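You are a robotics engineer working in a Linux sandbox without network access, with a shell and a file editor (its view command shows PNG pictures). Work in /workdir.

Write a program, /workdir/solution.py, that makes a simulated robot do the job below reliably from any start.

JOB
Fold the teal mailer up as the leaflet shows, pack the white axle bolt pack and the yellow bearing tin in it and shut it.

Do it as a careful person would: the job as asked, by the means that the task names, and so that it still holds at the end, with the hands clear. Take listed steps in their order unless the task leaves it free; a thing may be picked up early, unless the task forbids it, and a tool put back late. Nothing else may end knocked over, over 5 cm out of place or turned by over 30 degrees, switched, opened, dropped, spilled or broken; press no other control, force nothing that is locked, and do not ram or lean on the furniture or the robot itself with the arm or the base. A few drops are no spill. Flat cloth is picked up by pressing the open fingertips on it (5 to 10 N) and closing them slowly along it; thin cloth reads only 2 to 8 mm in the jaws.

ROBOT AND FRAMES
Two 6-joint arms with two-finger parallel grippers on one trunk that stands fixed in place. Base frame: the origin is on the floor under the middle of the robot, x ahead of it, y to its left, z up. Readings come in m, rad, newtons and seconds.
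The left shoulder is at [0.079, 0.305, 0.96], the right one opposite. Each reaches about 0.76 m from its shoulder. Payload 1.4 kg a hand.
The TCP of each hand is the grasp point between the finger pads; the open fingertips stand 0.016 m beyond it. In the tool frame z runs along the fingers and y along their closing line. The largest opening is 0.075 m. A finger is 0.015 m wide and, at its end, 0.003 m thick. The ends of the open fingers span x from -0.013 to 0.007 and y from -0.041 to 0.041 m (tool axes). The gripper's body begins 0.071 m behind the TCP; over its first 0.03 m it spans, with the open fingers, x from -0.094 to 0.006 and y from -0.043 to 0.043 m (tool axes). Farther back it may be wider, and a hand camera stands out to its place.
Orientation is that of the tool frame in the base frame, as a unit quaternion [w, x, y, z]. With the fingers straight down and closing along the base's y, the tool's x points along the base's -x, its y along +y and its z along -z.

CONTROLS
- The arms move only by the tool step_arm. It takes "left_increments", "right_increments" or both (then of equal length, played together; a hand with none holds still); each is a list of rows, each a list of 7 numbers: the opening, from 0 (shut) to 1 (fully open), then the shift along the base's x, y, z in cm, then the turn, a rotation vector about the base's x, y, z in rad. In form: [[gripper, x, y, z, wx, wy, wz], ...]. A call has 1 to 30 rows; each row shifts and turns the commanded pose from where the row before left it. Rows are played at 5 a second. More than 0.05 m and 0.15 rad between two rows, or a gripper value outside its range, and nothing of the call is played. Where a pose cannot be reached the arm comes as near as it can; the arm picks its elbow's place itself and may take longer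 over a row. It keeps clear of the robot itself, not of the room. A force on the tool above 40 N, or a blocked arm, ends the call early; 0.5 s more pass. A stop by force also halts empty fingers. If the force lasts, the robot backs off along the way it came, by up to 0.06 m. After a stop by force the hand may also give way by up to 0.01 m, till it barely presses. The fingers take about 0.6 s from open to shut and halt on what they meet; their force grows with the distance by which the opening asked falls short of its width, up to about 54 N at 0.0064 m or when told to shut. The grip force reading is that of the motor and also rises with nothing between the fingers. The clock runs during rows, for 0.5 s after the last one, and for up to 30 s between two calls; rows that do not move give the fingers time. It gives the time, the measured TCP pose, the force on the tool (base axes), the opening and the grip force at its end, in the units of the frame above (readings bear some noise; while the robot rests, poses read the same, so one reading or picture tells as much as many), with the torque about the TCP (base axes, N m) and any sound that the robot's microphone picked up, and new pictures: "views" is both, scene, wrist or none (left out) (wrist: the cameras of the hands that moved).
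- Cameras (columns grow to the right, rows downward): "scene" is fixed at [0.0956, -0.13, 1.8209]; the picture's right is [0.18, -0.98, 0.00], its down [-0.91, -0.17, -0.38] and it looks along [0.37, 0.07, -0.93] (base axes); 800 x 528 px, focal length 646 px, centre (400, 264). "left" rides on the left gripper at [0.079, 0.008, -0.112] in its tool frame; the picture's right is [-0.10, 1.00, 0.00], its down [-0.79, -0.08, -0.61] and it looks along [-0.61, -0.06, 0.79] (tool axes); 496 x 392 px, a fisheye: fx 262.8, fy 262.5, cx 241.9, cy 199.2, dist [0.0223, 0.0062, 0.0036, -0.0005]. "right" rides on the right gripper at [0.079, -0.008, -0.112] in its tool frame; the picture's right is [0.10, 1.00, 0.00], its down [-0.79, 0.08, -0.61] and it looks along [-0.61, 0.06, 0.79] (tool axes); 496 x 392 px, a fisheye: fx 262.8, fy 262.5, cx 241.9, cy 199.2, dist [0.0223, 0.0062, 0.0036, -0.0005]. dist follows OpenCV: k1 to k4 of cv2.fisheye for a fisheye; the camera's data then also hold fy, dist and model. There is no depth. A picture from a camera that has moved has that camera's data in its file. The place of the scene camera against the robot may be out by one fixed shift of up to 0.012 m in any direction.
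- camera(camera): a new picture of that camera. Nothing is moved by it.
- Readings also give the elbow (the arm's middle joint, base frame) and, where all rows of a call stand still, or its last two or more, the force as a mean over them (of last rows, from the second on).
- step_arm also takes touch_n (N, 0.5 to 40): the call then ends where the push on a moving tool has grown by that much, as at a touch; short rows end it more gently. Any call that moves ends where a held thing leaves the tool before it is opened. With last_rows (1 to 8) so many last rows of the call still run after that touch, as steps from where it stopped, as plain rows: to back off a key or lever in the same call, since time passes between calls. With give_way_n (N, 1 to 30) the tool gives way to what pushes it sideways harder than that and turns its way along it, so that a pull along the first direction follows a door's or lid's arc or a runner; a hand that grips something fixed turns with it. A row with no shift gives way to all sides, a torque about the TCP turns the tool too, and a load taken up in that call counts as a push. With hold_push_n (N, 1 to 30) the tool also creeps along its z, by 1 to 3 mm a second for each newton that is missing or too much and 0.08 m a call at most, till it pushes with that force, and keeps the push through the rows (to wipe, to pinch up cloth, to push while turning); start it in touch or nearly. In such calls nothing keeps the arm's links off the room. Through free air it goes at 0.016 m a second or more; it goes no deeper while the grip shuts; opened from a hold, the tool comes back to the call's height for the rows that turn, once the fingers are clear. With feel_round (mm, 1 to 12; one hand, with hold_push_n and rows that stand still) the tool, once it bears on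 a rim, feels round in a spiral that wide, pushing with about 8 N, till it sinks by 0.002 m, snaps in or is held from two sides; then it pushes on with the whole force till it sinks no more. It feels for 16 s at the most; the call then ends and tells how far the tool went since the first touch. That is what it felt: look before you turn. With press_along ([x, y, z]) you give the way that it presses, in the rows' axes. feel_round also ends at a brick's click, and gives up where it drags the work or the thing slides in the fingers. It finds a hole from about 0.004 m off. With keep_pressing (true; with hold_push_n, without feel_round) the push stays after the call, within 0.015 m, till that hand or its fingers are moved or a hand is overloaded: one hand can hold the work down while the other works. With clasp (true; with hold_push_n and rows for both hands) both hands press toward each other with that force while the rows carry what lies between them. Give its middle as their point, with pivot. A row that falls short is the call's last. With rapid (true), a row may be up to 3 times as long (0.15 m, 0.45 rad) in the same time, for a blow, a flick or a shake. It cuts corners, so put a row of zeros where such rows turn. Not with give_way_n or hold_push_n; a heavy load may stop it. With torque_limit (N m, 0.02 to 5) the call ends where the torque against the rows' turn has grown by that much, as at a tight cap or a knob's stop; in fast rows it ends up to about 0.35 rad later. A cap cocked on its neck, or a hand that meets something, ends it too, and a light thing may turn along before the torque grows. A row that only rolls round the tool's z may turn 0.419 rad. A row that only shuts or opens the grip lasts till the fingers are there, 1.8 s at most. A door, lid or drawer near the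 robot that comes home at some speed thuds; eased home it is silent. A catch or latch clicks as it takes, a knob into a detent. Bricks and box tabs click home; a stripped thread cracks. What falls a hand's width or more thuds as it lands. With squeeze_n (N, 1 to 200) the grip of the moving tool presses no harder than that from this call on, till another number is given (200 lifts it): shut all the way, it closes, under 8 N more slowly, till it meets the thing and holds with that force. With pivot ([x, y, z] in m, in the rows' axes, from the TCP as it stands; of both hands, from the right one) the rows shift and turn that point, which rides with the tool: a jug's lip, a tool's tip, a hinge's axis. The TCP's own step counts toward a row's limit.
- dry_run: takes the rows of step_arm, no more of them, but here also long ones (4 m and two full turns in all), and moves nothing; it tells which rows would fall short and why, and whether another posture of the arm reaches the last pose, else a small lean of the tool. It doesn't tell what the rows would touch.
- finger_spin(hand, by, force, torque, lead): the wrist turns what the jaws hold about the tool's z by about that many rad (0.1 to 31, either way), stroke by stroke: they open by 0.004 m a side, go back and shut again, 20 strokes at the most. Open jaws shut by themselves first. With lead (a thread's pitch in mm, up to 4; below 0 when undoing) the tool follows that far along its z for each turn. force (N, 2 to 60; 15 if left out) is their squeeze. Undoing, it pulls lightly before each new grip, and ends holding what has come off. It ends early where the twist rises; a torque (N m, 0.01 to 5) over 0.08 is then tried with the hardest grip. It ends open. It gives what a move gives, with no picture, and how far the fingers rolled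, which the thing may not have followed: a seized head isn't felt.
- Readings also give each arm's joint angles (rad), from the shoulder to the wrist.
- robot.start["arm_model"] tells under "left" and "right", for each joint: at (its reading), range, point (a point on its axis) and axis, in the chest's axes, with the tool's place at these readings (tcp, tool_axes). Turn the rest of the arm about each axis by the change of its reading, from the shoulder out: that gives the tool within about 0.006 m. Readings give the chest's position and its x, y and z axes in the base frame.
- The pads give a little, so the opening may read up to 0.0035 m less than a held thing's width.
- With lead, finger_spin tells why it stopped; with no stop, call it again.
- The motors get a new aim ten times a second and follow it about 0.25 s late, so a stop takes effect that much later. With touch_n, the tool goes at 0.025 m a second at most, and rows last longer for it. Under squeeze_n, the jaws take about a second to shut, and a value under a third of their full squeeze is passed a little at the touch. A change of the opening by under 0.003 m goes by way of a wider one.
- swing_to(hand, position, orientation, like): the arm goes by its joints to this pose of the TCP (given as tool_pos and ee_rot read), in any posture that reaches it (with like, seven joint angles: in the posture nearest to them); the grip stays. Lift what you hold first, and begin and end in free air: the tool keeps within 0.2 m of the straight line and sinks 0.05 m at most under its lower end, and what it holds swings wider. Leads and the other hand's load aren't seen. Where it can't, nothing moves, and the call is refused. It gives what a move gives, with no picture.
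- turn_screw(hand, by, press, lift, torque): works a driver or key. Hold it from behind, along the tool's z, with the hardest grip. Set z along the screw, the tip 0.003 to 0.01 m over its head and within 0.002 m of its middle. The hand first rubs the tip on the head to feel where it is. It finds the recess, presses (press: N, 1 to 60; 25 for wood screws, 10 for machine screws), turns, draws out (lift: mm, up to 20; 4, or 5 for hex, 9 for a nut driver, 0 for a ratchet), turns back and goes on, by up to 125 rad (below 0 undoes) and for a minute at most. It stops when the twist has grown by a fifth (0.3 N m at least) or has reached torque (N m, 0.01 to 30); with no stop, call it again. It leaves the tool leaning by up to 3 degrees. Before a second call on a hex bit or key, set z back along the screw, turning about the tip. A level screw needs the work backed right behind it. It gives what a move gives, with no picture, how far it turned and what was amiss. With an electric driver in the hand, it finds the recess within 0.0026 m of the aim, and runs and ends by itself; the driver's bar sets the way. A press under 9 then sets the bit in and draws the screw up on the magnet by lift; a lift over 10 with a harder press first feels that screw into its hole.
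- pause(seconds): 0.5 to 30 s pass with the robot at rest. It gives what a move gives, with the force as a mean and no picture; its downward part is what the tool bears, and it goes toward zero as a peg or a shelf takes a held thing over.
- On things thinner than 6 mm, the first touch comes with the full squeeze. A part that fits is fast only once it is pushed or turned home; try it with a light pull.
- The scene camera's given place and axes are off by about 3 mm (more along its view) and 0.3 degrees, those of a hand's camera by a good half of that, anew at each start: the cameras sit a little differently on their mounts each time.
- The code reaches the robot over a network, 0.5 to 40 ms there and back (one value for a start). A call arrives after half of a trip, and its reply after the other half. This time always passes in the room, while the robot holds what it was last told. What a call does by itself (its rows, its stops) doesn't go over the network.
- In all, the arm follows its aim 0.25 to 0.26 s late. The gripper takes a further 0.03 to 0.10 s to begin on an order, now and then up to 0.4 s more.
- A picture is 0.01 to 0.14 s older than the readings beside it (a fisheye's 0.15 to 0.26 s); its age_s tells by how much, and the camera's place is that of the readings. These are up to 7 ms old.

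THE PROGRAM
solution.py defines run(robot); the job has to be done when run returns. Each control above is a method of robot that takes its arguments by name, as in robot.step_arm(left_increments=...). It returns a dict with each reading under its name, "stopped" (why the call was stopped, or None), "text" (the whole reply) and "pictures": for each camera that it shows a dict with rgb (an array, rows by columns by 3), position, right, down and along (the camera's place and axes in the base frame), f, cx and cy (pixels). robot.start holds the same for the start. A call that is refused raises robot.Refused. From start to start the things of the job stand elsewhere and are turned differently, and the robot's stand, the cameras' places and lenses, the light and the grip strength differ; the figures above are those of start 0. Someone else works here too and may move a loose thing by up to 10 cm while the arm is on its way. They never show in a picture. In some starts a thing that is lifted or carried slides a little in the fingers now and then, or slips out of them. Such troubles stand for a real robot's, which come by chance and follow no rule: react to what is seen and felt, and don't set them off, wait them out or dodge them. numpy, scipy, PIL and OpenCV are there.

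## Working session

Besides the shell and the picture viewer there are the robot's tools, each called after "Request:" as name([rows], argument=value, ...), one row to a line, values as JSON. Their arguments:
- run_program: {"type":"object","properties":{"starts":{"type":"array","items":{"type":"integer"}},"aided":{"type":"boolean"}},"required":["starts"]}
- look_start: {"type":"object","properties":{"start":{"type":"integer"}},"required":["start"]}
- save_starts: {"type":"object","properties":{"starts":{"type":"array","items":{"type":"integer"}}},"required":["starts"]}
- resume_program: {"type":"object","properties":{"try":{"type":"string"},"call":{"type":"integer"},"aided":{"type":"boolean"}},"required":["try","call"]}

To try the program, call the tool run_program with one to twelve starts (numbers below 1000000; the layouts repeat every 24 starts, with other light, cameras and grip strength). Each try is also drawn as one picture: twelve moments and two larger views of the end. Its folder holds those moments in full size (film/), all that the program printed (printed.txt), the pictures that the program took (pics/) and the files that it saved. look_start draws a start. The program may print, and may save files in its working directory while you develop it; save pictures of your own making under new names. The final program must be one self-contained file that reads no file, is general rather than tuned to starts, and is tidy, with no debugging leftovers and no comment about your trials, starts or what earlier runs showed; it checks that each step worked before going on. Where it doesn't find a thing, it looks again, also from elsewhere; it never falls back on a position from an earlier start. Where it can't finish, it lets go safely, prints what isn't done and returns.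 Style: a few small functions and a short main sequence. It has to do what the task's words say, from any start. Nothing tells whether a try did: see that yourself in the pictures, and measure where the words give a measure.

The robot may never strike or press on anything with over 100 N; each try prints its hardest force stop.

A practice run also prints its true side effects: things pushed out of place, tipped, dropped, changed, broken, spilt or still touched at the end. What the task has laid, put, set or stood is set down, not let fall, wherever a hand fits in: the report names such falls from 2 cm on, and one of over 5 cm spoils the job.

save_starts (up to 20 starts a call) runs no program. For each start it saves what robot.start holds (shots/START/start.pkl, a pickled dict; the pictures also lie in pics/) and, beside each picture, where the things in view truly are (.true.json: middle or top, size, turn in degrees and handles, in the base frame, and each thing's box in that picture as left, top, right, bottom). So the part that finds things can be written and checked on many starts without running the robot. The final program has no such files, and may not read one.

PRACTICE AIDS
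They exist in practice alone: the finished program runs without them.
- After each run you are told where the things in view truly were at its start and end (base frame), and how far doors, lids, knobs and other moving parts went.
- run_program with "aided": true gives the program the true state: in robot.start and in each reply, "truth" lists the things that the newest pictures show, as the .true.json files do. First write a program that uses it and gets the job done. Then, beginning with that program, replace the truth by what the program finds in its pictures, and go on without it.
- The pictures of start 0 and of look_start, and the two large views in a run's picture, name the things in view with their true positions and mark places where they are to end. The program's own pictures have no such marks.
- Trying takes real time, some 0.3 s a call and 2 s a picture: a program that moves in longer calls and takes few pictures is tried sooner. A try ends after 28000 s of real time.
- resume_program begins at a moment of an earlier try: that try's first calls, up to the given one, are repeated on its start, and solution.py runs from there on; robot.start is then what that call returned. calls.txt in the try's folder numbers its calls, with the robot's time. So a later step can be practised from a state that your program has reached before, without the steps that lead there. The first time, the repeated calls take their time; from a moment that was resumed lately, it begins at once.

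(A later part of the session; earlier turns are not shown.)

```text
truly, parts that move: teal mailer left inner wall turns from 90 (shut) to 0 (open) degrees: 0 at the start, 0 to 111.4 on the way, 93.5 at the end; teal mailer left wall top turns from 90 (shut) to 0 (open) degrees: 0 at the start, -0.5 to 90.4 on the way, 85.8 at the end; teal mailer left back ear turns from 90 (shut) to 0 (open) degrees: 0 at the start, -28.1 to 163.4 on the way, 89.9 at the end; teal mailer left outer wall turns from 90 (shut) to 0 (open) degrees: 0 at the start, 0 to 90.5 on the way, 89.5 at the end; teal mailer left lid wing turns from 90 (shut) to 0 (open) degrees: 0 at the start, -0.2 to 155.8 on the way, 92.3 at the end; teal mailer left front ear turns from 90 (shut) to 0 (open) degrees: -0 at the start, -26.7 to 162.8 on the way, 89.6 at the end; teal mailer back wall turns from 90 (shut) to 0 (open) degrees: -0 at the start, -0 to 148.1 on the way, 91.3 at the end; teal mailer lid turns from 90 (shut) to 0 (open) degrees: -0 at the start, -2.1 to 91 on the way, 90.9 at the end
The mailer is folded, packed and shut.

start 107: the program ran to its end; ended at 798 s after 377 calls; force stops 0; side effects: none; picture: runs/067_start107/film.png
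truly, at the start (base frame, m): teal mailer middle [0.416, 0.013, 0.741], turned -59.0 degrees; white axle bolt pack middle [0.354, -0.237, 0.751], turned -150.0 degrees; teal mailer inside top [0.42, 0.015, 0.743], turned -59.0 degrees; yellow bearing tin middle [0.409, 0.446, 0.75], turned 170.0 degrees; teal mailer front wall middle [0.339, -0.034, 0.741], turned to 0.0 degrees (shut 90.0, open 0.0); teal mailer right front ear middle [0.403, -0.138, 0.741], turned to -0.0 degrees (shut 90.0, open 0.0); teal mailer left front ear middle [0.276, 0.071, 0.741], turned to -0.0 degrees (shut 90.0, open 0.0); teal mailer right outer wall middle [0.483, -0.096, 0.741], turned to 0.0 degrees (shut 90.0, open 0.0); teal mailer left outer wall middle [0.35, 0.122, 0.741], turned to 0.0 degrees (shut 90.0, open 0.0); teal mailer right wall top middle [0.5, -0.125, 0.741], turned to 0.0 degrees (shut 90.0, open 0.0); teal mailer left wall top middle [0.333, 0.151, 0.741], turned to 0.0 degrees (shut 90.0, open 0.0); teal mailer left inner wall middle [0.316, 0.178, 0.741], turned to 0.0 degrees (shut 90.0, open 0.0); teal mailer right inner wall middle [0.517, -0.152, 0.741], turned to 0.0 degrees (shut 90.0, open 0.0); teal mailer back wall middle [0.494, 0.06, 0.741], turned to -0.0 degrees (shut 90.0, open 0.0); teal mailer right back ear middle [0.557, -0.045, 0.741], turned to 0.0 degrees (shut 90.0, open 0.0); teal mailer left back ear middle [0.43, 0.164, 0.741], turned to 0.0 degrees (shut 90.0, open 0.0)
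truly, at the end (base frame, m): teal mailer middle [0.383, 0.038, 0.741], turned -118.0 degrees; white axle bolt pack middle [0.37, 0.002, 0.754], turned 152.0 degrees; teal mailer inside top [0.387, 0.036, 0.743], turned -118.0 degrees; yellow bearing tin middle [0.403, 0.068, 0.753], turned 109.0 degrees; teal mailer left wall top middle [0.428, 0.122, 0.801], turned to 89.7 degrees (shut 90.0, open 0.0); teal mailer right wall top middle [0.339, -0.046, 0.801], turned to 84.3 degrees (shut 90.0, open 0.0); teal mailer left outer wall middle [0.429, 0.125, 0.771], turned to 89.5 degrees (shut 90.0, open 0.0); teal mailer left inner wall middle [0.426, 0.119, 0.772], turned to 89.7 degrees (shut 90.0, open 0.0); teal mailer left lid wing middle [0.423, 0.113, 0.776], turned to 93.9 degrees (shut 90.0, open 0.0); teal mailer right outer wall middle [0.338, -0.049, 0.771], turned to 89.6 degrees (shut 90.0, open 0.0); teal mailer right front ear middle [0.306, -0.029, 0.772], turned to 89.5 degrees (shut 90.0, open 0.0); teal mailer right inner wall middle [0.341, -0.043, 0.772], turned to 94.9 degrees (shut 90.0, open 0.0); teal mailer right lid wing middle [0.344, -0.037, 0.776], turned to 94.9 degrees (shut 90.0, open 0.0); teal mailer lid middle [0.384, 0.038, 0.798], turned to 90.9 degrees (shut 90.0, open 0.0); teal mailer tuck flap middle [0.331, 0.065, 0.77], turned to 88.5 degrees (shut 90.0, open 0.0); teal mailer front wall middle [0.327, 0.068, 0.771], turned to 84.4 degrees (shut 90.0, open 0.0)
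truly, parts that move: teal mailer front wall turns from 90 (shut) to 0 (open) degrees: 0 at the start, 0 to 143.4 on the way, 84.4 at the end; teal mailer right front ear turns from 90 (shut) to 0 (open) degrees: -0 at the start, -19.9 to 159.6 on the way, 89.5 at the end; teal mailer left front ear turns from 90 (shut) to 0 (open) degrees: -0 at the start, -19.9 to 162.9 on the way, 89.5 at the end; teal mailer right outer wall turns from 90 (shut) to 0 (open) degrees: 0 at the start, 0 to 90.6 on the way, 89.6 at the end; teal mailer left outer wall turns from 90 (shut) to 0 (open) degrees: 0 at the start, 0 to 90.5 on the way, 89.5 at the end; teal mailer right wall top turns from 90 (shut) to 0 (open) degrees: 0 at the start, -0.3 to 92.2 on the way, 84.3 at the end; teal mailer left wall top turns from 90 (shut) to 0 (open) degrees: 0 at the start, -0.4 to 98.1 on the way, 89.7 at the end; teal mailer left inner wall turns from 90 (shut) to 0 (open) degrees: 0 at the start, 0 to 111.4 on the way, 89.7 at the end
The mailer is folded, packed and shut.

start 108: the program ran to its end; ended at 790 s after 376 calls; force stops 0; side effects: none; picture: runs/067_start108/film.png
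truly, at the start (base frame, m): teal mailer middle [0.444, -0.102, 0.741], turned -40.0 degrees; white axle bolt pack middle [0.454, -0.33, 0.751], turned -134.0 degrees; teal mailer inside top [0.447, -0.099, 0.743], turned -40.0 degrees; yellow bearing tin middle [0.594, 0.246, 0.75], turned 165.0 degrees; teal mailer front wall middle [0.386, -0.172, 0.741], turned to 0.0 degrees (shut 90.0, open 0.0); teal mailer left front ear middle [0.293, -0.092, 0.741], turned to -0.0 degrees (shut 90.0, open 0.0); teal mailer right front ear middle [0.48, -0.25, 0.741], turned to -0.0 degrees (shut 90.0, open 0.0); teal mailer left outer wall middle [0.347, -0.02, 0.741], turned to 0.0 degrees (shut 90.0, open 0.0); teal mailer right outer wall middle [0.542, -0.185, 0.741], turned to 0.0 degrees (shut 90.0, open 0.0); teal mailer left wall top middle [0.322, 0.001, 0.741], turned to 0.0 degrees (shut 90.0, open 0.0); teal mailer right wall top middle [0.567, -0.206, 0.741], turned to 0.0 degrees (shut 90.0, open 0.0); teal mailer left inner wall middle [0.297, 0.022, 0.741], turned to 0.0 degrees (shut 90.0, open 0.0); teal mailer back wall middle [0.503, -0.033, 0.741], turned to -0.0 degrees (shut 90.0, open 0.0); teal mailer right inner wall middle [0.592, -0.227, 0.741], turned to 0.0 degrees (shut 90.0, open 0.0); teal mailer left back ear middle [0.409, 0.045, 0.741], turned to 0.0 degrees (shut 90.0, open 0.0); teal mailer right back ear middle [0.596, -0.113, 0.741], turned to 0.0 degrees (shut 90.0, open 0.0)
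truly, at the end (base frame, m): teal mailer middle [0.385, 0.041, 0.741], turned -117.0 degrees; white axle bolt pack middle [0.376, 0.011, 0.754], turned 153.0 degrees; teal mailer inside top [0.389, 0.039, 0.743], turned -117.0 degrees; yellow bearing tin middle [0.405, 0.068, 0.753], turned 132.0 degrees; teal mailer left wall top middle [0.429, 0.125, 0.801], turned to 89.0 degrees (shut 90.0, open 0.0); teal mailer right wall top middle [0.342, -0.044, 0.801], turned to 86.0 degrees (shut 90.0, open 0.0); teal mailer left outer wall middle [0.431, 0.128, 0.771], turned to 89.5 degrees (shut 90.0, open 0.0); teal mailer left inner wall middle [0.427, 0.122, 0.772], turned to 90.3 degrees (shut 90.0, open 0.0); teal mailer left lid wing middle [0.424, 0.116, 0.776], turned to 96.3 degrees (shut 90.0, open 0.0); teal mailer right front ear middle [0.309, -0.027, 0.772], turned to 89.5 degrees (shut 90.0, open 0.0); teal mailer right outer wall middle [0.34, -0.047, 0.771], turned to 89.5 degrees (shut 90.0, open 0.0); teal mailer right inner wall middle [0.343, -0.04, 0.772], turned to 93.3 degrees (shut 90.0, open 0.0); teal mailer right lid wing middle [0.346, -0.034, 0.776], turned to 95.4 degrees (shut 90.0, open 0.0); teal mailer lid middle [0.386, 0.041, 0.798], turned to 90.9 degrees (shut 90.0, open 0.0); teal mailer tuck flap middle [0.333, 0.068, 0.77], turned to 88.5 degrees (shut 90.0, open 0.0); teal mailer front wall middle [0.328, 0.07, 0.771], turned to 84.4 degrees (shut 90.0, open 0.0)
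truly, parts that move: teal mailer front wall turns from 90 (shut) to 0 (open) degrees: 0 at the start, 0 to 142.8 on the way, 84.4 at the end; teal mailer left front ear turns from 90 (shut) to 0 (open) degrees: -0 at the start, -18.2 to 158.6 on the way, 89.5 at the end; teal mailer right front ear turns from 90 (shut) to 0 (open) degrees: -0 at the start, -18.2 to 163.4 on the way, 89.5 at the end; teal mailer left outer wall turns from 90 (shut) to 0 (open) degrees: 0 at the start, -0.1 to 90.5 on the way, 89.5 at the end; teal mailer right outer wall turns from 90 (shut) to 0 (open) degrees: 0 at the start, 0 to 90.6 on the way, 89.5 at the end; teal mailer left wall top turns from 90 (shut) to 0 (open) degrees: 0 at the start, -0.4 to 94.9 on the way, 89 at the end; teal mailer right wall top turns from 90 (shut) to 0 (open) degrees: 0 at the start, -0.5 to 93.8 on the way, 86 at the end; teal mailer left inner wall turns from 90 (shut) to 0 (open) degrees: 0 at the start, 0 to 111.2 on the way, 90.3 at the end
The mailer is folded, packed and shut.

start 109: the program ran to its end; ended at 817 s after 388 calls; force stops 1, the hardest at 40 N; side effects: none; picture: runs/067_start109/film.png
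truly, at the start (base frame, m): teal mailer middle [0.459, 0.045, 0.741], turned -95.0 degrees; white axle bolt pack middle [0.505, -0.324, 0.751], turned 34.0 degrees; teal mailer inside top [0.463, 0.045, 0.743], turned -95.0 degrees; yellow bearing tin middle [0.44, 0.318, 0.75], turned -172.0 degrees; teal mailer right front ear middle [0.36, -0.07, 0.741], turned to -0.0 degrees (shut 90.0, open 0.0); teal mailer right wall top middle [0.446, -0.115, 0.741], turned to 0.0 degrees (shut 90.0, open 0.0); teal mailer right inner wall middle [0.444, -0.148, 0.741], turned to 0.0 degrees (shut 90.0, open 0.0); teal mailer right outer wall middle [0.449, -0.083, 0.741], turned to 0.0 degrees (shut 90.0, open 0.0); teal mailer front wall middle [0.369, 0.052, 0.741], turned to 0.0 degrees (shut 90.0, open 0.0); teal mailer left front ear middle [0.379, 0.174, 0.741], turned to -0.0 degrees (shut 90.0, open 0.0); teal mailer right back ear middle [0.539, -0.084, 0.741], turned to 0.0 degrees (shut 90.0, open 0.0); teal mailer left outer wall middle [0.469, 0.172, 0.741], turned to 0.0 degrees (shut 90.0, open 0.0); teal mailer left wall top middle [0.472, 0.205, 0.741], turned to 0.0 degrees (shut 90.0, open 0.0); teal mailer left inner wall middle [0.474, 0.237, 0.741], turned to 0.0 degrees (shut 90.0, open 0.0); teal mailer back wall middle [0.55, 0.038, 0.741], turned to -0.0 degrees (shut 90.0, open 0.0); teal mailer right lid wing middle [0.632, -0.078, 0.741], turned to 0.0 degrees (shut 90.0, open 0.0)
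truly, at the end (base frame, m): teal mailer middle [0.411, 0.032, 0.741], turned -117.0 degrees; white axle bolt pack middle [0.402, -0.005, 0.754], turned -27.0 degrees; yellow bearing tin middle [0.427, 0.066, 0.753], turned 149.0 degrees; teal mailer right wall top middle [0.367, -0.053, 0.8], turned to 91.8 degrees (shut 90.0, open 0.0); teal mailer left wall top middle [0.455, 0.117, 0.8], turned to 92.4 degrees (shut 90.0, open 0.0); teal mailer right outer wall middle [0.366, -0.056, 0.771], turned to 89.5 degrees (shut 90.0, open 0.0); teal mailer right front ear middle [0.335, -0.036, 0.772], turned to 89.5 degrees (shut 90.0, open 0.0); teal mailer left outer wall middle [0.456, 0.12, 0.771], turned to 89.5 degrees (shut 90.0, open 0.0); teal mailer right inner wall middle [0.369, -0.049, 0.771], turned to 87.5 degrees (shut 90.0, open 0.0); teal mailer left inner wall middle [0.453, 0.113, 0.771], turned to 86.9 degrees (shut 90.0, open 0.0); teal mailer left lid wing middle [0.45, 0.108, 0.776], turned to 95.0 degrees (shut 90.0, open 0.0); teal mailer lid middle [0.411, 0.032, 0.798], turned to 90.9 degrees (shut 90.0, open 0.0); teal mailer tuck flap middle [0.359, 0.059, 0.77], turned to 88.5 degrees (shut 90.0, open 0.0); teal mailer front wall middle [0.354, 0.061, 0.771], turned to 84.9 degrees (shut 90.0, open 0.0); teal mailer back wall middle [0.465, 0.004, 0.771], turned to 91.3 degrees (shut 90.0, open 0.0)
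truly, parts that move: teal mailer right front ear turns from 90 (shut) to 0 (open) degrees: -0 at the start, -23.7 to 162.7 on the way, 89.5 at the end; teal mailer right wall top turns from 90 (shut) to 0 (open) degrees: 0 at the start, -0.2 to 97.7 on the way, 91.8 at the end; teal mailer right inner wall turns from 90 (shut) to 0 (open) degrees: 0 at the start, 0 to 110.5 on the way, 87.5 at the end; teal mailer right outer wall turns from 90 (shut) to 0 (open) degrees: 0 at the start, 0 to 90.7 on the way, 89.5 at the end; teal mailer front wall turns from 90 (shut) to 0 (open) degrees: 0 at the start, 0 to 144.8 on the way, 84.9 at the end; teal mailer left front ear turns from 90 (shut) to 0 (open) degrees: -0 at the start, -23.7 to 158.1 on the way, 89.5 at the end; teal mailer right back ear turns from 90 (shut) to 0 (open) degrees: 0 at the start, -30.4 to 160.3 on the way, 89.6 at the end; teal mailer left outer wall turns from 90 (shut) to 0 (open) degrees: 0 at the start, 0 to 90.5 on the way, 89.5 at the end
The mailer is folded, packed and shut.

start 110: the program ran to its end; ended at 849 s after 394 calls; force stops 0; side effects: none; picture: runs/067_start110/film.png
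truly, at the start (base frame, m): teal mailer middle [0.456, -0.012, 0.741], turned 130.0 degrees; white axle bolt pack middle [0.491, -0.299, 0.751], turned 10.0 degrees; teal mailer inside top [0.453, -0.014, 0.743], turned 130.0 degrees; yellow bearing tin middle [0.502, 0.314, 0.75], turned -117.0 degrees; teal mailer right inner wall middle [0.332, 0.136, 0.741], turned to 0.0 degrees (shut 90.0, open 0.0); teal mailer right wall top middle [0.353, 0.111, 0.741], turned to 0.0 degrees (shut 90.0, open 0.0); teal mailer right outer wall middle [0.374, 0.086, 0.741], turned to 0.0 degrees (shut 90.0, open 0.0); teal mailer right back ear middle [0.309, 0.024, 0.741], turned to 0.0 degrees (shut 90.0, open 0.0); teal mailer right front ear middle [0.446, 0.139, 0.741], turned to -0.0 degrees (shut 90.0, open 0.0); teal mailer right lid wing middle [0.247, -0.046, 0.741], turned to 0.0 degrees (shut 90.0, open 0.0); teal mailer back wall middle [0.387, -0.071, 0.741], turned to -0.0 degrees (shut 90.0, open 0.0); teal mailer front wall middle [0.526, 0.047, 0.741], turned to 0.0 degrees (shut 90.0, open 0.0); teal mailer lid middle [0.319, -0.128, 0.741], turned to -0.0 degrees (shut 90.0, open 0.0); teal mailer tuck flap middle [0.253, -0.184, 0.741], turned to -0.0 degrees (shut 90.0, open 0.0); teal mailer left lid wing middle [0.388, -0.212, 0.741], turned to 0.0 degrees (shut 90.0, open 0.0); teal mailer left outer wall middle [0.539, -0.11, 0.741], turned to 0.0 degrees (shut 90.0, open 0.0)
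truly, at the end (base frame, m): teal mailer middle [0.364, 0.043, 0.741], turned -121.0 degrees; white axle bolt pack middle [0.353, 0.011, 0.754], turned -30.0 degrees; teal mailer inside top [0.368, 0.041, 0.743], turned -121.0 degrees; yellow bearing tin middle [0.39, 0.068, 0.753], turned -157.0 degrees; teal mailer right wall top middle [0.316, -0.039, 0.8], turned to 91.9 degrees (shut 90.0, open 0.0); teal mailer left wall top middle [0.413, 0.125, 0.8], turned to 92.0 degrees (shut 90.0, open 0.0); teal mailer right outer wall middle [0.314, -0.042, 0.771], turned to 89.5 degrees (shut 90.0, open 0.0); teal mailer right front ear middle [0.284, -0.02, 0.772], turned to 89.5 degrees (shut 90.0, open 0.0); teal mailer right inner wall middle [0.318, -0.036, 0.771], turned to 87.4 degrees (shut 90.0, open 0.0); teal mailer right lid wing middle [0.321, -0.03, 0.776], turned to 96.5 degrees (shut 90.0, open 0.0); teal mailer left outer wall middle [0.414, 0.128, 0.771], turned to 89.5 degrees (shut 90.0, open 0.0); teal mailer left lid wing middle [0.408, 0.117, 0.776], turned to 92.4 degrees (shut 90.0, open 0.0); teal mailer left inner wall middle [0.411, 0.121, 0.771], turned to 87.3 degrees (shut 90.0, open 0.0); teal mailer lid middle [0.364, 0.043, 0.798], turned to 90.9 degrees (shut 90.0, open 0.0); teal mailer tuck flap middle [0.313, 0.073, 0.77], turned to 88.6 degrees (shut 90.0, open 0.0); teal mailer front wall middle [0.309, 0.075, 0.771], turned to 84.8 degrees (shut 90.0, open 0.0)
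truly, parts that move: teal mailer right inner wall turns from 90 (shut) to 0 (open) degrees: 0 at the start, 0 to 111 on the way, 87.4 at the end; teal mailer right wall top turns from 90 (shut) to 0 (open) degrees: 0 at the start, 0 to 94 on the way, 91.9 at the end; teal mailer right outer wall turns from 90 (shut) to 0 (open) degrees: 0 at the start, 0 to 90.6 on the way, 89.5 at the end; teal mailer right back ear turns from 90 (shut) to 0 (open) degrees: 0 at the start, -32.7 to 152.1 on the way, 89.5 at the end; teal mailer right front ear turns from 90 (shut) to 0 (open) degrees: -0 at the start, -23.9 to 162.1 on the way, 89.5 at the end; teal mailer right lid wing turns from 90 (shut) to 0 (open) degrees: 0 at the start, -0.4 to 165.3 on the way, 96.5 at the end; teal mailer back wall turns from 90 (shut) to 0 (open) degrees: -0 at the start, -0.1 to 149.2 on the way, 91.3 at the end; teal mailer front wall turns from 90 (shut) to 0 (open) degrees: 0 at the start, 0 to 144.9 on the way, 84.8 at the end
The mailer is folded, packed and shut.

start 111: the program ran to its end; ended at 810 s after 386 calls; force stops 0; side effects: none; picture: runs/067_start111/film.png
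truly, at the start (base frame, m): teal mailer middle [0.555, 0.056, 0.741], turned 57.0 degrees; white axle bolt pack middle [0.411, -0.368, 0.751], turned 22.0 degrees; teal mailer inside top [0.552, 0.059, 0.743], turned 57.0 degrees; yellow bearing tin middle [0.419, 0.319, 0.75], turned 92.0 degrees; teal mailer left inner wall middle [0.449, -0.105, 0.741], turned to 0.0 degrees (shut 90.0, open 0.0); teal mailer left back ear middle [0.413, 0.004, 0.741], turned to 0.0 degrees (shut 90.0, open 0.0); teal mailer left wall top middle [0.467, -0.078, 0.741], turned to 0.0 degrees (shut 90.0, open 0.0); teal mailer left outer wall middle [0.485, -0.051, 0.741], turned to 0.0 degrees (shut 90.0, open 0.0); teal mailer left lid wing middle [0.343, 0.066, 0.741], turned to 0.0 degrees (shut 90.0, open 0.0); teal mailer left front ear middle [0.563, -0.095, 0.741], turned to -0.0 degrees (shut 90.0, open 0.0); teal mailer tuck flap middle [0.333, 0.203, 0.741], turned to -0.0 degrees (shut 90.0, open 0.0); teal mailer back wall middle [0.479, 0.107, 0.741], turned to -0.0 degrees (shut 90.0, open 0.0); teal mailer right lid wing middle [0.463, 0.247, 0.741], turned to 0.0 degrees (shut 90.0, open 0.0); teal mailer lid middle [0.404, 0.156, 0.741], turned to -0.0 degrees (shut 90.0, open 0.0); teal mailer front wall middle [0.631, 0.006, 0.741], turned to 0.0 degrees (shut 90.0, open 0.0); teal mailer right back ear middle [0.548, 0.208, 0.741], turned to 0.0 degrees (shut 90.0, open 0.0)
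truly, at the end (base frame, m): teal mailer middle [0.409, 0.04, 0.741], turned -116.0 degrees; white axle bolt pack middle [0.398, 0.002, 0.754], turned -27.0 degrees; teal mailer inside top [0.412, 0.038, 0.743], turned -116.0 degrees; yellow bearing tin middle [0.43, 0.069, 0.753], turned 55.0 degrees; teal mailer left wall top middle [0.451, 0.125, 0.8], turned to 92.2 degrees (shut 90.0, open 0.0); teal mailer right wall top middle [0.367, -0.046, 0.8], turned to 91.8 degrees (shut 90.0, open 0.0); teal mailer left outer wall middle [0.452, 0.128, 0.771], turned to 89.5 degrees (shut 90.0, open 0.0); teal mailer right outer wall middle [0.365, -0.049, 0.771], turned to 89.5 degrees (shut 90.0, open 0.0); teal mailer right front ear middle [0.334, -0.029, 0.772], turned to 89.5 degrees (shut 90.0, open 0.0); teal mailer left lid wing middle [0.447, 0.117, 0.776], turned to 92.1 degrees (shut 90.0, open 0.0); teal mailer left inner wall middle [0.449, 0.122, 0.771], turned to 87.1 degrees (shut 90.0, open 0.0); teal mailer right lid wing middle [0.37, -0.038, 0.776], turned to 91.0 degrees (shut 90.0, open 0.0); teal mailer right inner wall middle [0.368, -0.042, 0.771], turned to 87.5 degrees (shut 90.0, open 0.0); teal mailer lid middle [0.409, 0.04, 0.798], turned to 90.9 degrees (shut 90.0, open 0.0); teal mailer tuck flap middle [0.356, 0.066, 0.77], turned to 88.5 degrees (shut 90.0, open 0.0); teal mailer front wall middle [0.351, 0.068, 0.771], turned to 84.8 degrees (shut 90.0, open 0.0)
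truly, parts that move: teal mailer left inner wall turns from 90 (shut) to 0 (open) degrees: 0 at the start, 0 to 111.6 on the way, 87.1 at the end; teal mailer left back ear turns from 90 (shut) to 0 (open) degrees: 0 at the start, -30 to 164.1 on the way, 89.7 at the end; teal mailer left wall top turns from 90 (shut) to 0 (open) degrees: 0 at the start, -0.3 to 94 on the way, 92.2 at the end; teal mailer left outer wall turns from 90 (shut) to 0 (open) degrees: 0 at the start, 0 to 90.5 on the way, 89.5 at the end; teal mailer left lid wing turns from 90 (shut) to 0 (open) degrees: 0 at the start, -0.2 to 160 on the way, 92.1 at the end; teal mailer left front ear turns from 90 (shut) to 0 (open) degrees: -0 at the start, -14 to 161.6 on the way, 89.5 at the end; teal mailer tuck flap turns from 90 (shut) to 0 (open) degrees: -0 at the start, -1.7 to 115.6 on the way, 88.5 at the end; teal mailer back wall turns from 90 (shut) to 0 (open) degrees: -0 at the start, -0.1 to 148.6 on the way, 91.3 at the end
The mailer is folded, packed and shut.

start 112: the program ran to its end; ended at 778 s after 367 calls; force stops 0; side effects: none; picture: runs/067_start112/film.png
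truly, at the start (base frame, m): teal mailer middle [0.415, -0.007, 0.741], turned -91.0 degrees; white axle bolt pack middle [0.531, -0.309, 0.751], turned -92.0 degrees; teal mailer inside top [0.419, -0.007, 0.743], turned -91.0 degrees; yellow bearing tin middle [0.551, 0.237, 0.75], turned 142.0 degrees; teal mailer left front ear middle [0.327, 0.117, 0.741], turned to -0.0 degrees (shut 90.0, open 0.0); teal mailer right front ear middle [0.323, -0.127, 0.741], turned to -0.0 degrees (shut 90.0, open 0.0); teal mailer left outer wall middle [0.417, 0.121, 0.741], turned to 0.0 degrees (shut 90.0, open 0.0); teal mailer left wall top middle [0.417, 0.154, 0.741], turned to 0.0 degrees (shut 90.0, open 0.0); teal mailer left inner wall middle [0.418, 0.186, 0.741], turned to 0.0 degrees (shut 90.0, open 0.0); teal mailer front wall middle [0.324, -0.005, 0.741], turned to 0.0 degrees (shut 90.0, open 0.0); teal mailer right outer wall middle [0.413, -0.135, 0.741], turned to 0.0 degrees (shut 90.0, open 0.0); teal mailer right wall top middle [0.412, -0.168, 0.741], turned to 0.0 degrees (shut 90.0, open 0.0); teal mailer right inner wall middle [0.412, -0.2, 0.741], turned to 0.0 degrees (shut 90.0, open 0.0); teal mailer left back ear middle [0.507, 0.114, 0.741], turned to 0.0 degrees (shut 90.0, open 0.0); teal mailer right back ear middle [0.503, -0.13, 0.741], turned to 0.0 degrees (shut 90.0, open 0.0); teal mailer back wall middle [0.506, -0.008, 0.741], turned to -0.0 degrees (shut 90.0, open 0.0)
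truly, at the end (base frame, m): teal mailer middle [0.4, 0.046, 0.741], turned -119.0 degrees; white axle bolt pack middle [0.385, 0.011, 0.754], turned -29.0 degrees; teal mailer inside top [0.404, 0.044, 0.743], turned -119.0 degrees; yellow bearing tin middle [0.421, 0.072, 0.753], turned 111.0 degrees; teal mailer left wall top middle [0.446, 0.129, 0.8], turned to 92.1 degrees (shut 90.0, open 0.0); teal mailer right wall top middle [0.354, -0.038, 0.8], turned to 91.6 degrees (shut 90.0, open 0.0); teal mailer right outer wall middle [0.353, -0.041, 0.771], turned to 89.5 degrees (shut 90.0, open 0.0); teal mailer left outer wall middle [0.448, 0.132, 0.771], turned to 89.5 degrees (shut 90.0, open 0.0); teal mailer right front ear middle [0.322, -0.02, 0.772], turned to 89.5 degrees (shut 90.0, open 0.0); teal mailer right lid wing middle [0.359, -0.03, 0.776], turned to 92.0 degrees (shut 90.0, open 0.0); teal mailer left inner wall middle [0.444, 0.126, 0.771], turned to 87.2 degrees (shut 90.0, open 0.0); teal mailer right inner wall middle [0.356, -0.035, 0.771], turned to 87.7 degrees (shut 90.0, open 0.0); teal mailer left lid wing middle [0.441, 0.12, 0.776], turned to 96.4 degrees (shut 90.0, open 0.0); teal mailer lid middle [0.4, 0.045, 0.798], turned to 90.9 degrees (shut 90.0, open 0.0); teal mailer tuck flap middle [0.348, 0.074, 0.77], turned to 88.5 degrees (shut 90.0, open 0.0); teal mailer front wall middle [0.344, 0.076, 0.771], turned to 84.8 degrees (shut 90.0, open 0.0)
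truly, parts that move: teal mailer left front ear turns from 90 (shut) to 0 (open) degrees: -0 at the start, -19.8 to 157.3 on the way, 89.5 at the end; teal mailer right front ear turns from 90 (shut) to 0 (open) degrees: -0 at the start, -19.8 to 162.3 on the way, 89.5 at the end; teal mailer left outer wall turns from 90 (shut) to 0 (open) degrees: 0 at the start, 0 to 90.5 on the way, 89.5 at the end; teal mailer left wall top turns from 90 (shut) to 0 (open) degrees: 0 at the start, -0.3 to 98.4 on the way, 92.1 at the end; teal mailer left inner wall turns from 90 (shut) to 0 (open) degrees: 0 at the start, 0 to 114.4 on the way, 87.2 at the end; teal mailer front wall turns from 90 (shut) to 0 (open) degrees: 0 at the start, 0 to 143.4 on the way, 84.8 at the end; teal mailer right outer wall turns from 90 (shut) to 0 (open) degrees: 0 at the start, -0.1 to 90.5 on the way, 89.5 at the end; teal mailer right wall top turns from 90 (shut) to 0 (open) degrees: 0 at the start, -0.2 to 94 on the way, 91.6 at the end
The mailer is folded, packed and shut.

start 113: the program ran to its end; ended at 782 s after 371 calls; force stops 0; side effects: none; picture: runs/067_start113/film.png
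truly, at the start (base frame, m): teal mailer middle [0.435, -0.026, 0.741], turned -84.0 degrees; white axle bolt pack middle [0.382, -0.457, 0.751], turned 125.0 degrees; teal mailer inside top [0.439, -0.026, 0.743], turned -84.0 degrees; yellow bearing tin middle [0.396, 0.294, 0.75], turned -65.0 degrees; teal mailer left front ear middle [0.333, 0.085, 0.741], turned to -0.0 degrees (shut 90.0, open 0.0); teal mailer right front ear middle [0.36, -0.158, 0.741], turned to -0.0 degrees (shut 90.0, open 0.0); teal mailer left outer wall middle [0.421, 0.101, 0.741], turned to 0.0 degrees (shut 90.0, open 0.0); teal mailer left wall top middle [0.418, 0.133, 0.741], turned to 0.0 degrees (shut 90.0, open 0.0); teal mailer front wall middle [0.345, -0.036, 0.741], turned to 0.0 degrees (shut 90.0, open 0.0); teal mailer right wall top middle [0.453, -0.186, 0.741], turned to 0.0 degrees (shut 90.0, open 0.0); teal mailer right inner wall middle [0.457, -0.218, 0.741], turned to 0.0 degrees (shut 90.0, open 0.0); teal mailer left inner wall middle [0.414, 0.166, 0.741], turned to 0.0 degrees (shut 90.0, open 0.0); teal mailer right outer wall middle [0.45, -0.154, 0.741], turned to 0.0 degrees (shut 90.0, open 0.0); teal mailer left back ear middle [0.511, 0.105, 0.741], turned to 0.0 degrees (shut 90.0, open 0.0); teal mailer right back ear middle [0.538, -0.138, 0.741], turned to 0.0 degrees (shut 90.0, open 0.0); teal mailer back wall middle [0.526, -0.016, 0.741], turned to -0.0 degrees (shut 90.0, open 0.0)
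truly, at the end (base frame, m): teal mailer middle [0.384, 0.037, 0.741], turned -118.0 degrees; white axle bolt pack middle [0.374, 0.0, 0.754], turned 152.0 degrees; teal mailer inside top [0.388, 0.035, 0.743], turned -118.0 degrees; yellow bearing tin middle [0.405, 0.067, 0.753], turned -103.0 degrees; teal mailer right wall top middle [0.339, -0.047, 0.801], turned to 90.1 degrees (shut 90.0, open 0.0); teal mailer left wall top middle [0.43, 0.12, 0.8], turned to 92.2 degrees (shut 90.0, open 0.0); teal mailer right outer wall middle [0.337, -0.05, 0.771], turned to 89.5 degrees (shut 90.0, open 0.0); teal mailer right front ear middle [0.307, -0.03, 0.772], turned to 89.5 degrees (shut 90.0, open 0.0); teal mailer left outer wall middle [0.431, 0.123, 0.771], turned to 89.5 degrees (shut 90.0, open 0.0); teal mailer right lid wing middle [0.343, -0.039, 0.776], turned to 91.3 degrees (shut 90.0, open 0.0); teal mailer right inner wall middle [0.341, -0.044, 0.771], turned to 89.2 degrees (shut 90.0, open 0.0); teal mailer left lid wing middle [0.426, 0.113, 0.776], turned to 89.0 degrees (shut 90.0, open 0.0); teal mailer left inner wall middle [0.428, 0.117, 0.771], turned to 87.1 degrees (shut 90.0, open 0.0); teal mailer lid middle [0.385, 0.036, 0.798], turned to 90.9 degrees (shut 90.0, open 0.0); teal mailer tuck flap middle [0.333, 0.065, 0.77], turned to 88.5 degrees (shut 90.0, open 0.0); teal mailer front wall middle [0.328, 0.067, 0.771], turned to 84.8 degrees (shut 90.0, open 0.0)
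truly, parts that move: teal mailer left front ear turns from 90 (shut) to 0 (open) degrees: -0 at the start, -18.5 to 157.4 on the way, 89.5 at the end; teal mailer right front ear turns from 90 (shut) to 0 (open) degrees: -0 at the start, -18.5 to 160.7 on the way, 89.5 at the end; teal mailer left outer wall turns from 90 (shut) to 0 (open) degrees: 0 at the start, 0 to 90.5 on the way, 89.5 at the end; teal mailer left wall top turns from 90 (shut) to 0 (open) degrees: 0 at the start, -0.3 to 94 on the way, 92.2 at the end; teal mailer front wall turns from 90 (shut) to 0 (open) degrees: 0 at the start, 0 to 142.9 on the way, 84.8 at the end; teal mailer right wall top turns from 90 (shut) to 0 (open) degrees: 0 at the start, -0.2 to 92.3 on the way, 90.1 at the end; teal mailer right inner wall turns from 90 (shut) to 0 (open) degrees: 0 at the start, 0 to 112.1 on the way, 89.2 at the end; teal mailer left inner wall turns from 90 (shut) to 0 (open) degrees: 0 at the start, 0 to 110.9 on the way, 87.1 at the end
The mailer is folded, packed and shut.

start 114: the program ran to its end; ended at 810 s after 379 calls; force stops 0; side effects: none; picture: runs/067_start114/film.png
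truly, at the start (base frame, m): teal mailer middle [0.503, 0.051, 0.741], turned -138.0 degrees; white axle bolt pack middle [0.458, -0.333, 0.751], turned 113.0 degrees; teal mailer inside top [0.505, 0.048, 0.743], turned -138.0 degrees; yellow bearing tin middle [0.552, 0.285, 0.75], turned -50.0 degrees
truly, at the end (base frame, m): teal mailer middle [0.405, 0.036, 0.741], turned -117.0 degrees; white axle bolt pack middle [0.391, 0.003, 0.754], turned 153.0 degrees; teal mailer inside top [0.408, 0.035, 0.743], turned -117.0 degrees; yellow bearing tin middle [0.425, 0.066, 0.753], turned -85.0 degrees; teal mailer right wall top middle [0.361, -0.048, 0.8], turned to 91.9 degrees (shut 90.0, open 0.0); teal mailer left wall top middle [0.448, 0.121, 0.8], turned to 92.1 degrees (shut 90.0, open 0.0); teal mailer left front ear middle [0.415, 0.138, 0.772], turned to 89.5 degrees (shut 90.0, open 0.0); teal mailer right outer wall middle [0.36, -0.051, 0.771], turned to 89.5 degrees (shut 90.0, open 0.0); teal mailer right front ear middle [0.328, -0.032, 0.772], turned to 89.5 degrees (shut 90.0, open 0.0); teal mailer left outer wall middle [0.449, 0.124, 0.771], turned to 89.5 degrees (shut 90.0, open 0.0); teal mailer right lid wing middle [0.365, -0.04, 0.776], turned to 93.1 degrees (shut 90.0, open 0.0); teal mailer right inner wall middle [0.363, -0.045, 0.771], turned to 87.5 degrees (shut 90.0, open 0.0); teal mailer left inner wall middle [0.446, 0.118, 0.771], turned to 87.2 degrees (shut 90.0, open 0.0); teal mailer left lid wing middle [0.443, 0.113, 0.776], turned to 94.2 degrees (shut 90.0, open 0.0); teal mailer lid middle [0.405, 0.036, 0.798], turned to 90.9 degrees (shut 90.0, open 0.0); teal mailer tuck flap middle [0.352, 0.063, 0.77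], turned to 88.5 degrees (shut 90.0, open 0.0)
truly, parts that move: teal mailer front wall turns from 90 (shut) to 0 (open) degrees: 0 at the start, 0 to 143.6 on the way, 84.8 at the end; teal mailer left front ear turns from 90 (shut) to 0 (open) degrees: -0 at the start, -20.3 to 162.6 on the way, 89.5 at the end; teal mailer right front ear turns from 90 (shut) to 0 (open) degrees: -0 at the start, -20.3 to 160.8 on the way, 89.5 at the end; teal mailer right back ear turns from 90 (shut) to 0 (open) degrees: 0 at the start, -25.4 to 149.9 on the way, 89.5 at the end; teal mailer right outer wall turns from 90 (shut) to 0 (open) degrees: 0 at the start, -0.1 to 90.6 on the way, 89.5 at the end; teal mailer right wall top turns from 90 (shut) to 0 (open) degrees: 0 at the start, 0 to 95.6 on the way, 91.9 at the end; teal mailer right inner wall turns from 90 (shut) to 0 (open) degrees: 0 at the start, 0 to 111.6 on the way, 87.5 at the end; teal mailer right lid wing turns from 90 (shut) to 0 (open) degrees: 0 at the start, -0.8 to 157.6 on the way, 93.1 at the end
The mailer is folded, packed and shut.

start 124: the program ran to its end; ended at 799 s after 377 calls; force stops 0; side effects: none; picture: runs/067_start124/film.png
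truly, at the start (base frame, m): teal mailer middle [0.408, -0.007, 0.741], turned -87.0 degrees; white axle bolt pack middle [0.44, -0.298, 0.751], turned -17.0 degrees; teal mailer inside top [0.412, -0.006, 0.743], turned -87.0 degrees; yellow bearing tin middle [0.468, 0.393, 0.75], turned 156.0 degrees; teal mailer right front ear middle [0.325, -0.133, 0.741], turned to -0.0 degrees (shut 90.0, open 0.0); teal mailer front wall middle [0.318, -0.011, 0.741], turned to 0.0 degrees (shut 90.0, open 0.0); teal mailer right outer wall middle [0.415, -0.134, 0.741], turned to 0.0 degrees (shut 90.0, open 0.0); teal mailer right wall top middle [0.417, -0.167, 0.741], turned to 0.0 degrees (shut 90.0, open 0.0); teal mailer right inner wall middle [0.418, -0.199, 0.741], turned to 0.0 degrees (shut 90.0, open 0.0); teal mailer right back ear middle [0.504, -0.124, 0.741], turned to 0.0 degrees (shut 90.0, open 0.0); teal mailer left front ear middle [0.313, 0.111, 0.741], turned to -0.0 degrees (shut 90.0, open 0.0); teal mailer back wall middle [0.499, -0.002, 0.741], turned to -0.0 degrees (shut 90.0, open 0.0); teal mailer left outer wall middle [0.402, 0.121, 0.741], turned to 0.0 degrees (shut 90.0, open 0.0); teal mailer left wall top middle [0.4, 0.154, 0.741], turned to 0.0 degrees (shut 90.0, open 0.0); teal mailer left back ear middle [0.492, 0.12, 0.741], turned to 0.0 degrees (shut 90.0, open 0.0); teal mailer right lid wing middle [0.596, -0.106, 0.741], turned to 0.0 degrees (shut 90.0, open 0.0)
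truly, at the end (base frame, m): teal mailer middle [0.39, 0.035, 0.741], turned -116.0 degrees; white axle bolt pack middle [0.378, 0.001, 0.754], turned -27.0 degrees; teal mailer inside top [0.394, 0.033, 0.743], turned -116.0 degrees; yellow bearing tin middle [0.406, 0.062, 0.753], turned 107.0 degrees; teal mailer right wall top middle [0.348, -0.05, 0.801], turned to 85.0 degrees (shut 90.0, open 0.0); teal mailer left wall top middle [0.433, 0.12, 0.8], turned to 91.4 degrees (shut 90.0, open 0.0); teal mailer left outer wall middle [0.434, 0.123, 0.771], turned to 89.5 degrees (shut 90.0, open 0.0); teal mailer right outer wall middle [0.346, -0.053, 0.771], turned to 89.5 degrees (shut 90.0, open 0.0); teal mailer right front ear middle [0.315, -0.034, 0.772], turned to 89.5 degrees (shut 90.0, open 0.0); teal mailer left inner wall middle [0.431, 0.117, 0.771], turned to 87.9 degrees (shut 90.0, open 0.0); teal mailer right inner wall middle [0.35, -0.047, 0.772], turned to 94.3 degrees (shut 90.0, open 0.0); teal mailer left lid wing middle [0.428, 0.111, 0.776], turned to 96.2 degrees (shut 90.0, open 0.0); teal mailer lid middle [0.39, 0.035, 0.798], turned to 90.9 degrees (shut 90.0, open 0.0); teal mailer tuck flap middle [0.337, 0.061, 0.77], turned to 88.5 degrees (shut 90.0, open 0.0); teal mailer front wall middle [0.333, 0.063, 0.771], turned to 84.7 degrees (shut 90.0, open 0.0); teal mailer back wall middle [0.445, 0.008, 0.771], turned to 91.3 degrees (shut 90.0, open 0.0)
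truly, parts that move: teal mailer right front ear turns from 90 (shut) to 0 (open) degrees: -0 at the start, -27.6 to 157.2 on the way, 89.5 at the end; teal mailer front wall turns from 90 (shut) to 0 (open) degrees: 0 at the start, 0 to 146.2 on the way, 84.7 at the end; teal mailer right outer wall turns from 90 (shut) to 0 (open) degrees: 0 at the start, -0.1 to 90.5 on the way, 89.5 at the end; teal mailer right wall top turns from 90 (shut) to 0 (open) degrees: 0 at the start, -0.3 to 94.8 on the way, 85 at the end; teal mailer right inner wall turns from 90 (shut) to 0 (open) degrees: 0 at the start, 0 to 110.5 on the way, 94.3 at the end; teal mailer right back ear turns from 90 (shut) to 0 (open) degrees: 0 at the start, -27.9 to 156.1 on the way, 89.6 at the end; teal mailer left front ear turns from 90 (shut) to 0 (open) degrees: -0 at the start, -27.6 to 163.9 on the way, 89.5 at the end; teal mailer back wall turns from 90 (shut) to 0 (open) degrees: -0 at the start, -0 to 148.1 on the way, 91.3 at the end
The mailer is folded, packed and shut.
```

```bash
cd /workdir && cmp solution.py dev/solution_067.py && cmp solution.py runs/067_start124/solution.py && echo "same file as run" && grep -nE "# dev|open\(|truth|exec\(" solution.py; for d in runs/067_start*; do echo "$d: $(cat $d/printed.txt)"; done; awk '{t=$2; printf "%s:%s(%.1f) ", $1, $4, t-p; p=t}' runs/067_start109/calls.txt | fold -w 200 | head -16; ls runs/067_start109/film
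```

```text
same file as run
runs/067_start104: The mailer is folded, packed and shut.
runs/067_start105: The mailer is folded, packed and shut.
runs/067_start106: The mailer is folded, packed and shut.
runs/067_start107: The mailer is folded, packed and shut.
runs/067_start108: The mailer is folded, packed and shut.
runs/067_start109: The mailer is folded, packed and shut.
runs/067_start110: The mailer is folded, packed and shut.
runs/067_start111: The mailer is folded, packed and shut.
runs/067_start112: The mailer is folded, packed and shut.
runs/067_start113: The mailer is folded, packed and shut.
runs/067_start114: The mailer is folded, packed and shut.
runs/067_start124: The mailer is folded, packed and shut.
1:step_arm(3.2) 2:pause(1.2) 3:camera(0.0) 4:step_arm(8.2) 5:pause(1.2) 6:camera(0.0) 7:camera(0.3) 8:step_arm(1.8) 9:pause(1.1) 10:camera(0.1) 11:camera(0.3) 12:step_arm(2.8) 13:pause(1.1) 14:camera(
0.1) 15:camera(0.3) 16:camera(0.3) 17:camera(0.1) 18:step_arm(3.4) 19:pause(1.1) 20:camera(0.1) 21:step_arm(3.3) 22:step_arm(1.6) 23:step_arm(0.9) 24:step_arm(3.2) 25:step_arm(1.3) 26:step_arm(2.2) 27
:pause(1.2) 28:camera(0.0) 29:step_arm(3.7) 30:pause(1.2) 31:camera(0.0) 32:step_arm(3.5) 33:pause(1.1) 34:camera(0.1) 35:step_arm(1.9) 36:step_arm(1.4) 37:step_arm(0.9) 38:step_arm(2.6) 39:step_arm(1
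.3) 40:step_arm(2.2) 41:pause(1.1) 42:camera(0.0) 43:step_arm(3.4) 44:pause(1.2) 45:camera(0.0) 46:step_arm(3.2) 47:step_arm(2.0) 48:step_arm(2.6) 49:step_arm(1.1) 50:step_arm(1.0) 51:step_arm(1.0) 52
:step_arm(1.8) 53:pause(1.1) 54:camera(0.0) 55:step_arm(2.0) 56:pause(1.1) 57:camera(0.0) 58:camera(0.3) 59:step_arm(1.9) 60:pause(1.1) 61:camera(0.0) 62:camera(0.4) 63:step_arm(2.8) 64:pause(1.2) 65:
camera(0.0) 66:camera(0.2) 67:camera(0.3) 68:step_arm(1.9) 69:pause(1.2) 70:camera(0.0) 71:step_arm(2.4) 72:step_arm(2.3) 73:step_arm(1.0) 74:step_arm(1.7) 75:step_arm(0.7) 76:pause(1.2) 77:camera(0.0
) 78:step_arm(2.1) 79:step_arm(2.3) 80:step_arm(3.1) 81:step_arm(3.8) 82:step_arm(2.0) 83:pause(1.1) 84:camera(0.1) 85:step_arm(2.4) 86:step_arm(0.9) 87:step_arm(2.7) 88:step_arm(6.1) 89:pause(2.5) 90
:step_arm(4.2) 91:step_arm(2.3) 92:step_arm(1.8) 93:pause(1.1) 94:camera(0.0) 95:camera(2.3) 96:camera(1.7) 97:camera(1.0) 98:step_arm(2.4) 99:step_arm(0.9) 100:step_arm(3.0) 101:step_arm(5.8) 102:pau
se(2.6) 103:step_arm(4.3) 104:step_arm(2.4) 105:step_arm(1.7) 106:pause(1.2) 107:camera(0.0) 108:camera(2.3) 109:camera(1.7) 110:camera(1.3) 111:step_arm(2.3) 112:step_arm(1.0) 113:step_arm(2.9) 114:s
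tep_arm(6.7) 115:step_arm(2.1) 116:pause(15.5) 117:step_arm(5.2) 118:step_arm(2.4) 119:step_arm(1.7) 120:pause(1.2) 121:camera(0.0) 122:step_arm(3.3) 123:pause(1.1) 124:step_arm(1.7) 125:pause(1.1) 12
6:camera(0.1) 127:step_arm(1.4) 128:step_arm(0.9) 129:step_arm(1.4) 130:step_arm(0.9) 131:pause(1.2) 132:camera(0.0) 133:step_arm(4.6) 134:step_arm(1.9) 135:step_arm(1.6) 136:step_arm(1.7) 137:step_ar
m(2.0) 138:step_arm(4.3) 139:step_arm(6.0) 140:pause(8.6) 141:step_arm(3.5) 142:step_arm(2.6) 143:pause(1.1) 144:camera(0.0) 145:step_arm(4.0) 146:step_arm(1.2) 147:step_arm(2.5) 148:step_arm(6.6) 149
:step_arm(1.2) 150:pause(15.5) 151:step_arm(5.2) 152:step_arm(2.2) 153:step_arm(2.4) 154:pause(1.2) 155:camera(0.0) 156:camera(1.3) 157:step_arm(2.2) 158:pause(1.1) 159:camera(0.0) 160:step_arm(1.5) 1
61:step_arm(0.9) 162:step_arm(1.2) 163:step_arm(2.3) 164:pause(1.1) 165:camera(0.1) 166:camera(0.4) 167:step_arm(3.3) 168:step_arm(4.6) 169:pause(10.5) 170:step_arm(2.6) 171:pause(1.1) 172:camera(0.1)
 173:step_arm(5.7) 174:step_arm(6.0) 175:pause(10.5) 176:step_arm(2.8) 177:pause(1.1) 178:camera(0.1) 179:step_arm(3.6) 180:step_arm(4.2) 181:step_arm(1.3) 182:step_arm(2.8) 183:step_arm(1.5) 184:step
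_arm(3.0) 185:step_arm(5.0) 186:pause(1.1) 187:camera(0.0) 188:step_arm(6.0) 189:step_arm(3.2) 190:step_arm(1.3) 191:step_arm(1.8) 192:step_arm(2.5) 193:step_arm(2.8) 194:step_arm(3.0) 195:step_arm(2.
00_0s.png
01_44s.png
02_71s.png
03_108s.png
04_153s.png
05_253s.png
06_351s.png
07_516s.png
08_542s.png
09_572s.png
10_663s.png
11_817s.png
```

View /workdir/runs/067_start109/film.png

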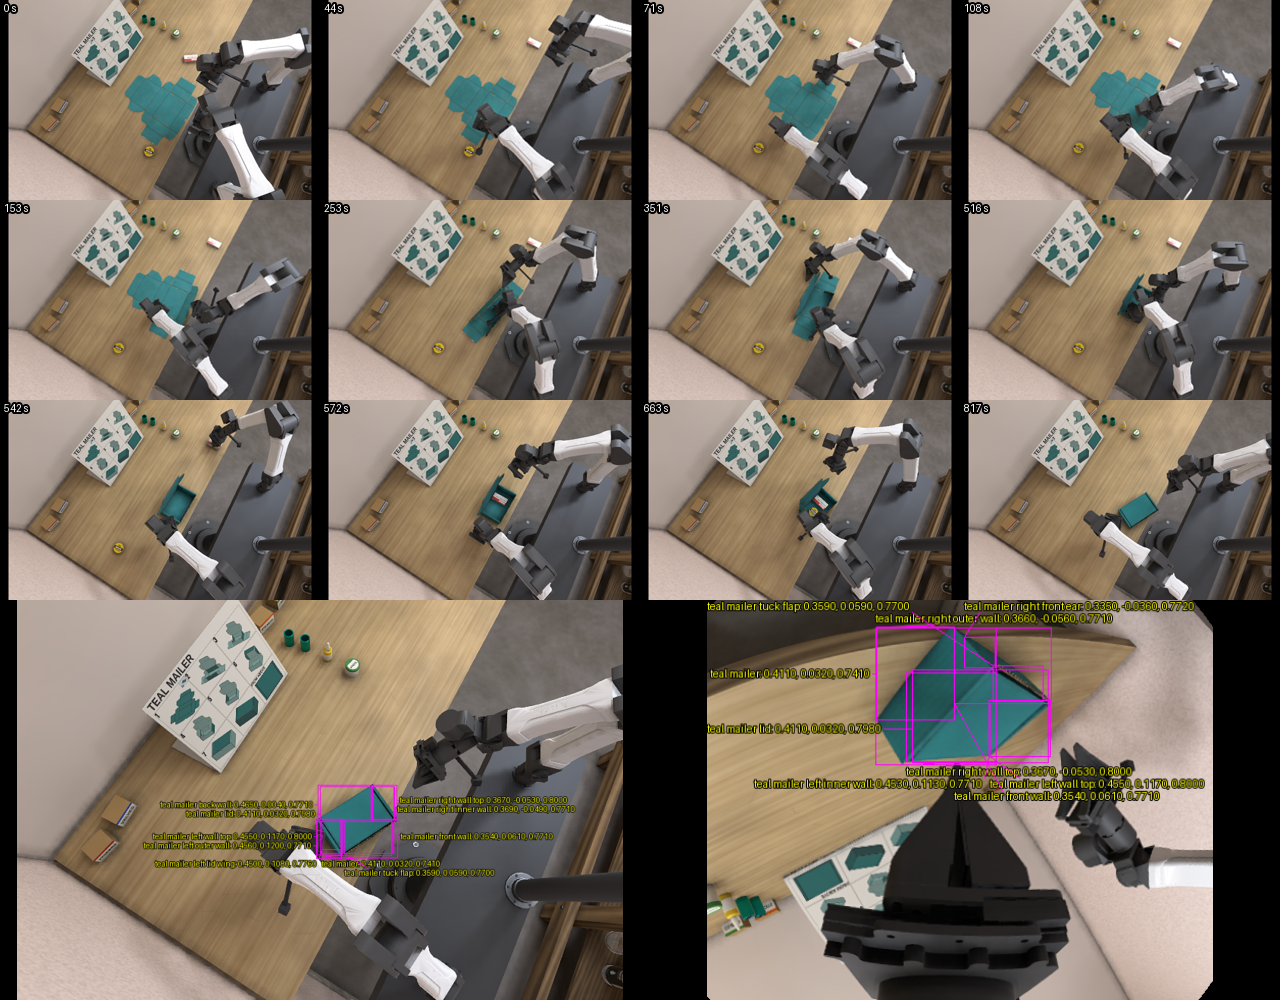

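```bash
cd /workdir && python3 - <<'E'
import glob,cv2,numpy as np
ims=[]
for d in sorted(glob.glob('runs/067_start*')):
    im=cv2.imread(sorted(glob.glob(d+'/film/*.png'))[-1]);im=cv2.resize(im,(440,290),interpolation=cv2.INTER_AREA)
    cv2.putText(im,d[-3:],(6,22),0,.7,(255,255,255),2);ims.append(im)
cv2.imwrite('/tmp/ends_067.png',np.vstack([np.hstack(ims[i:i+4]) for i in (0,4,8)]))
E
```

```text
(no output)
```

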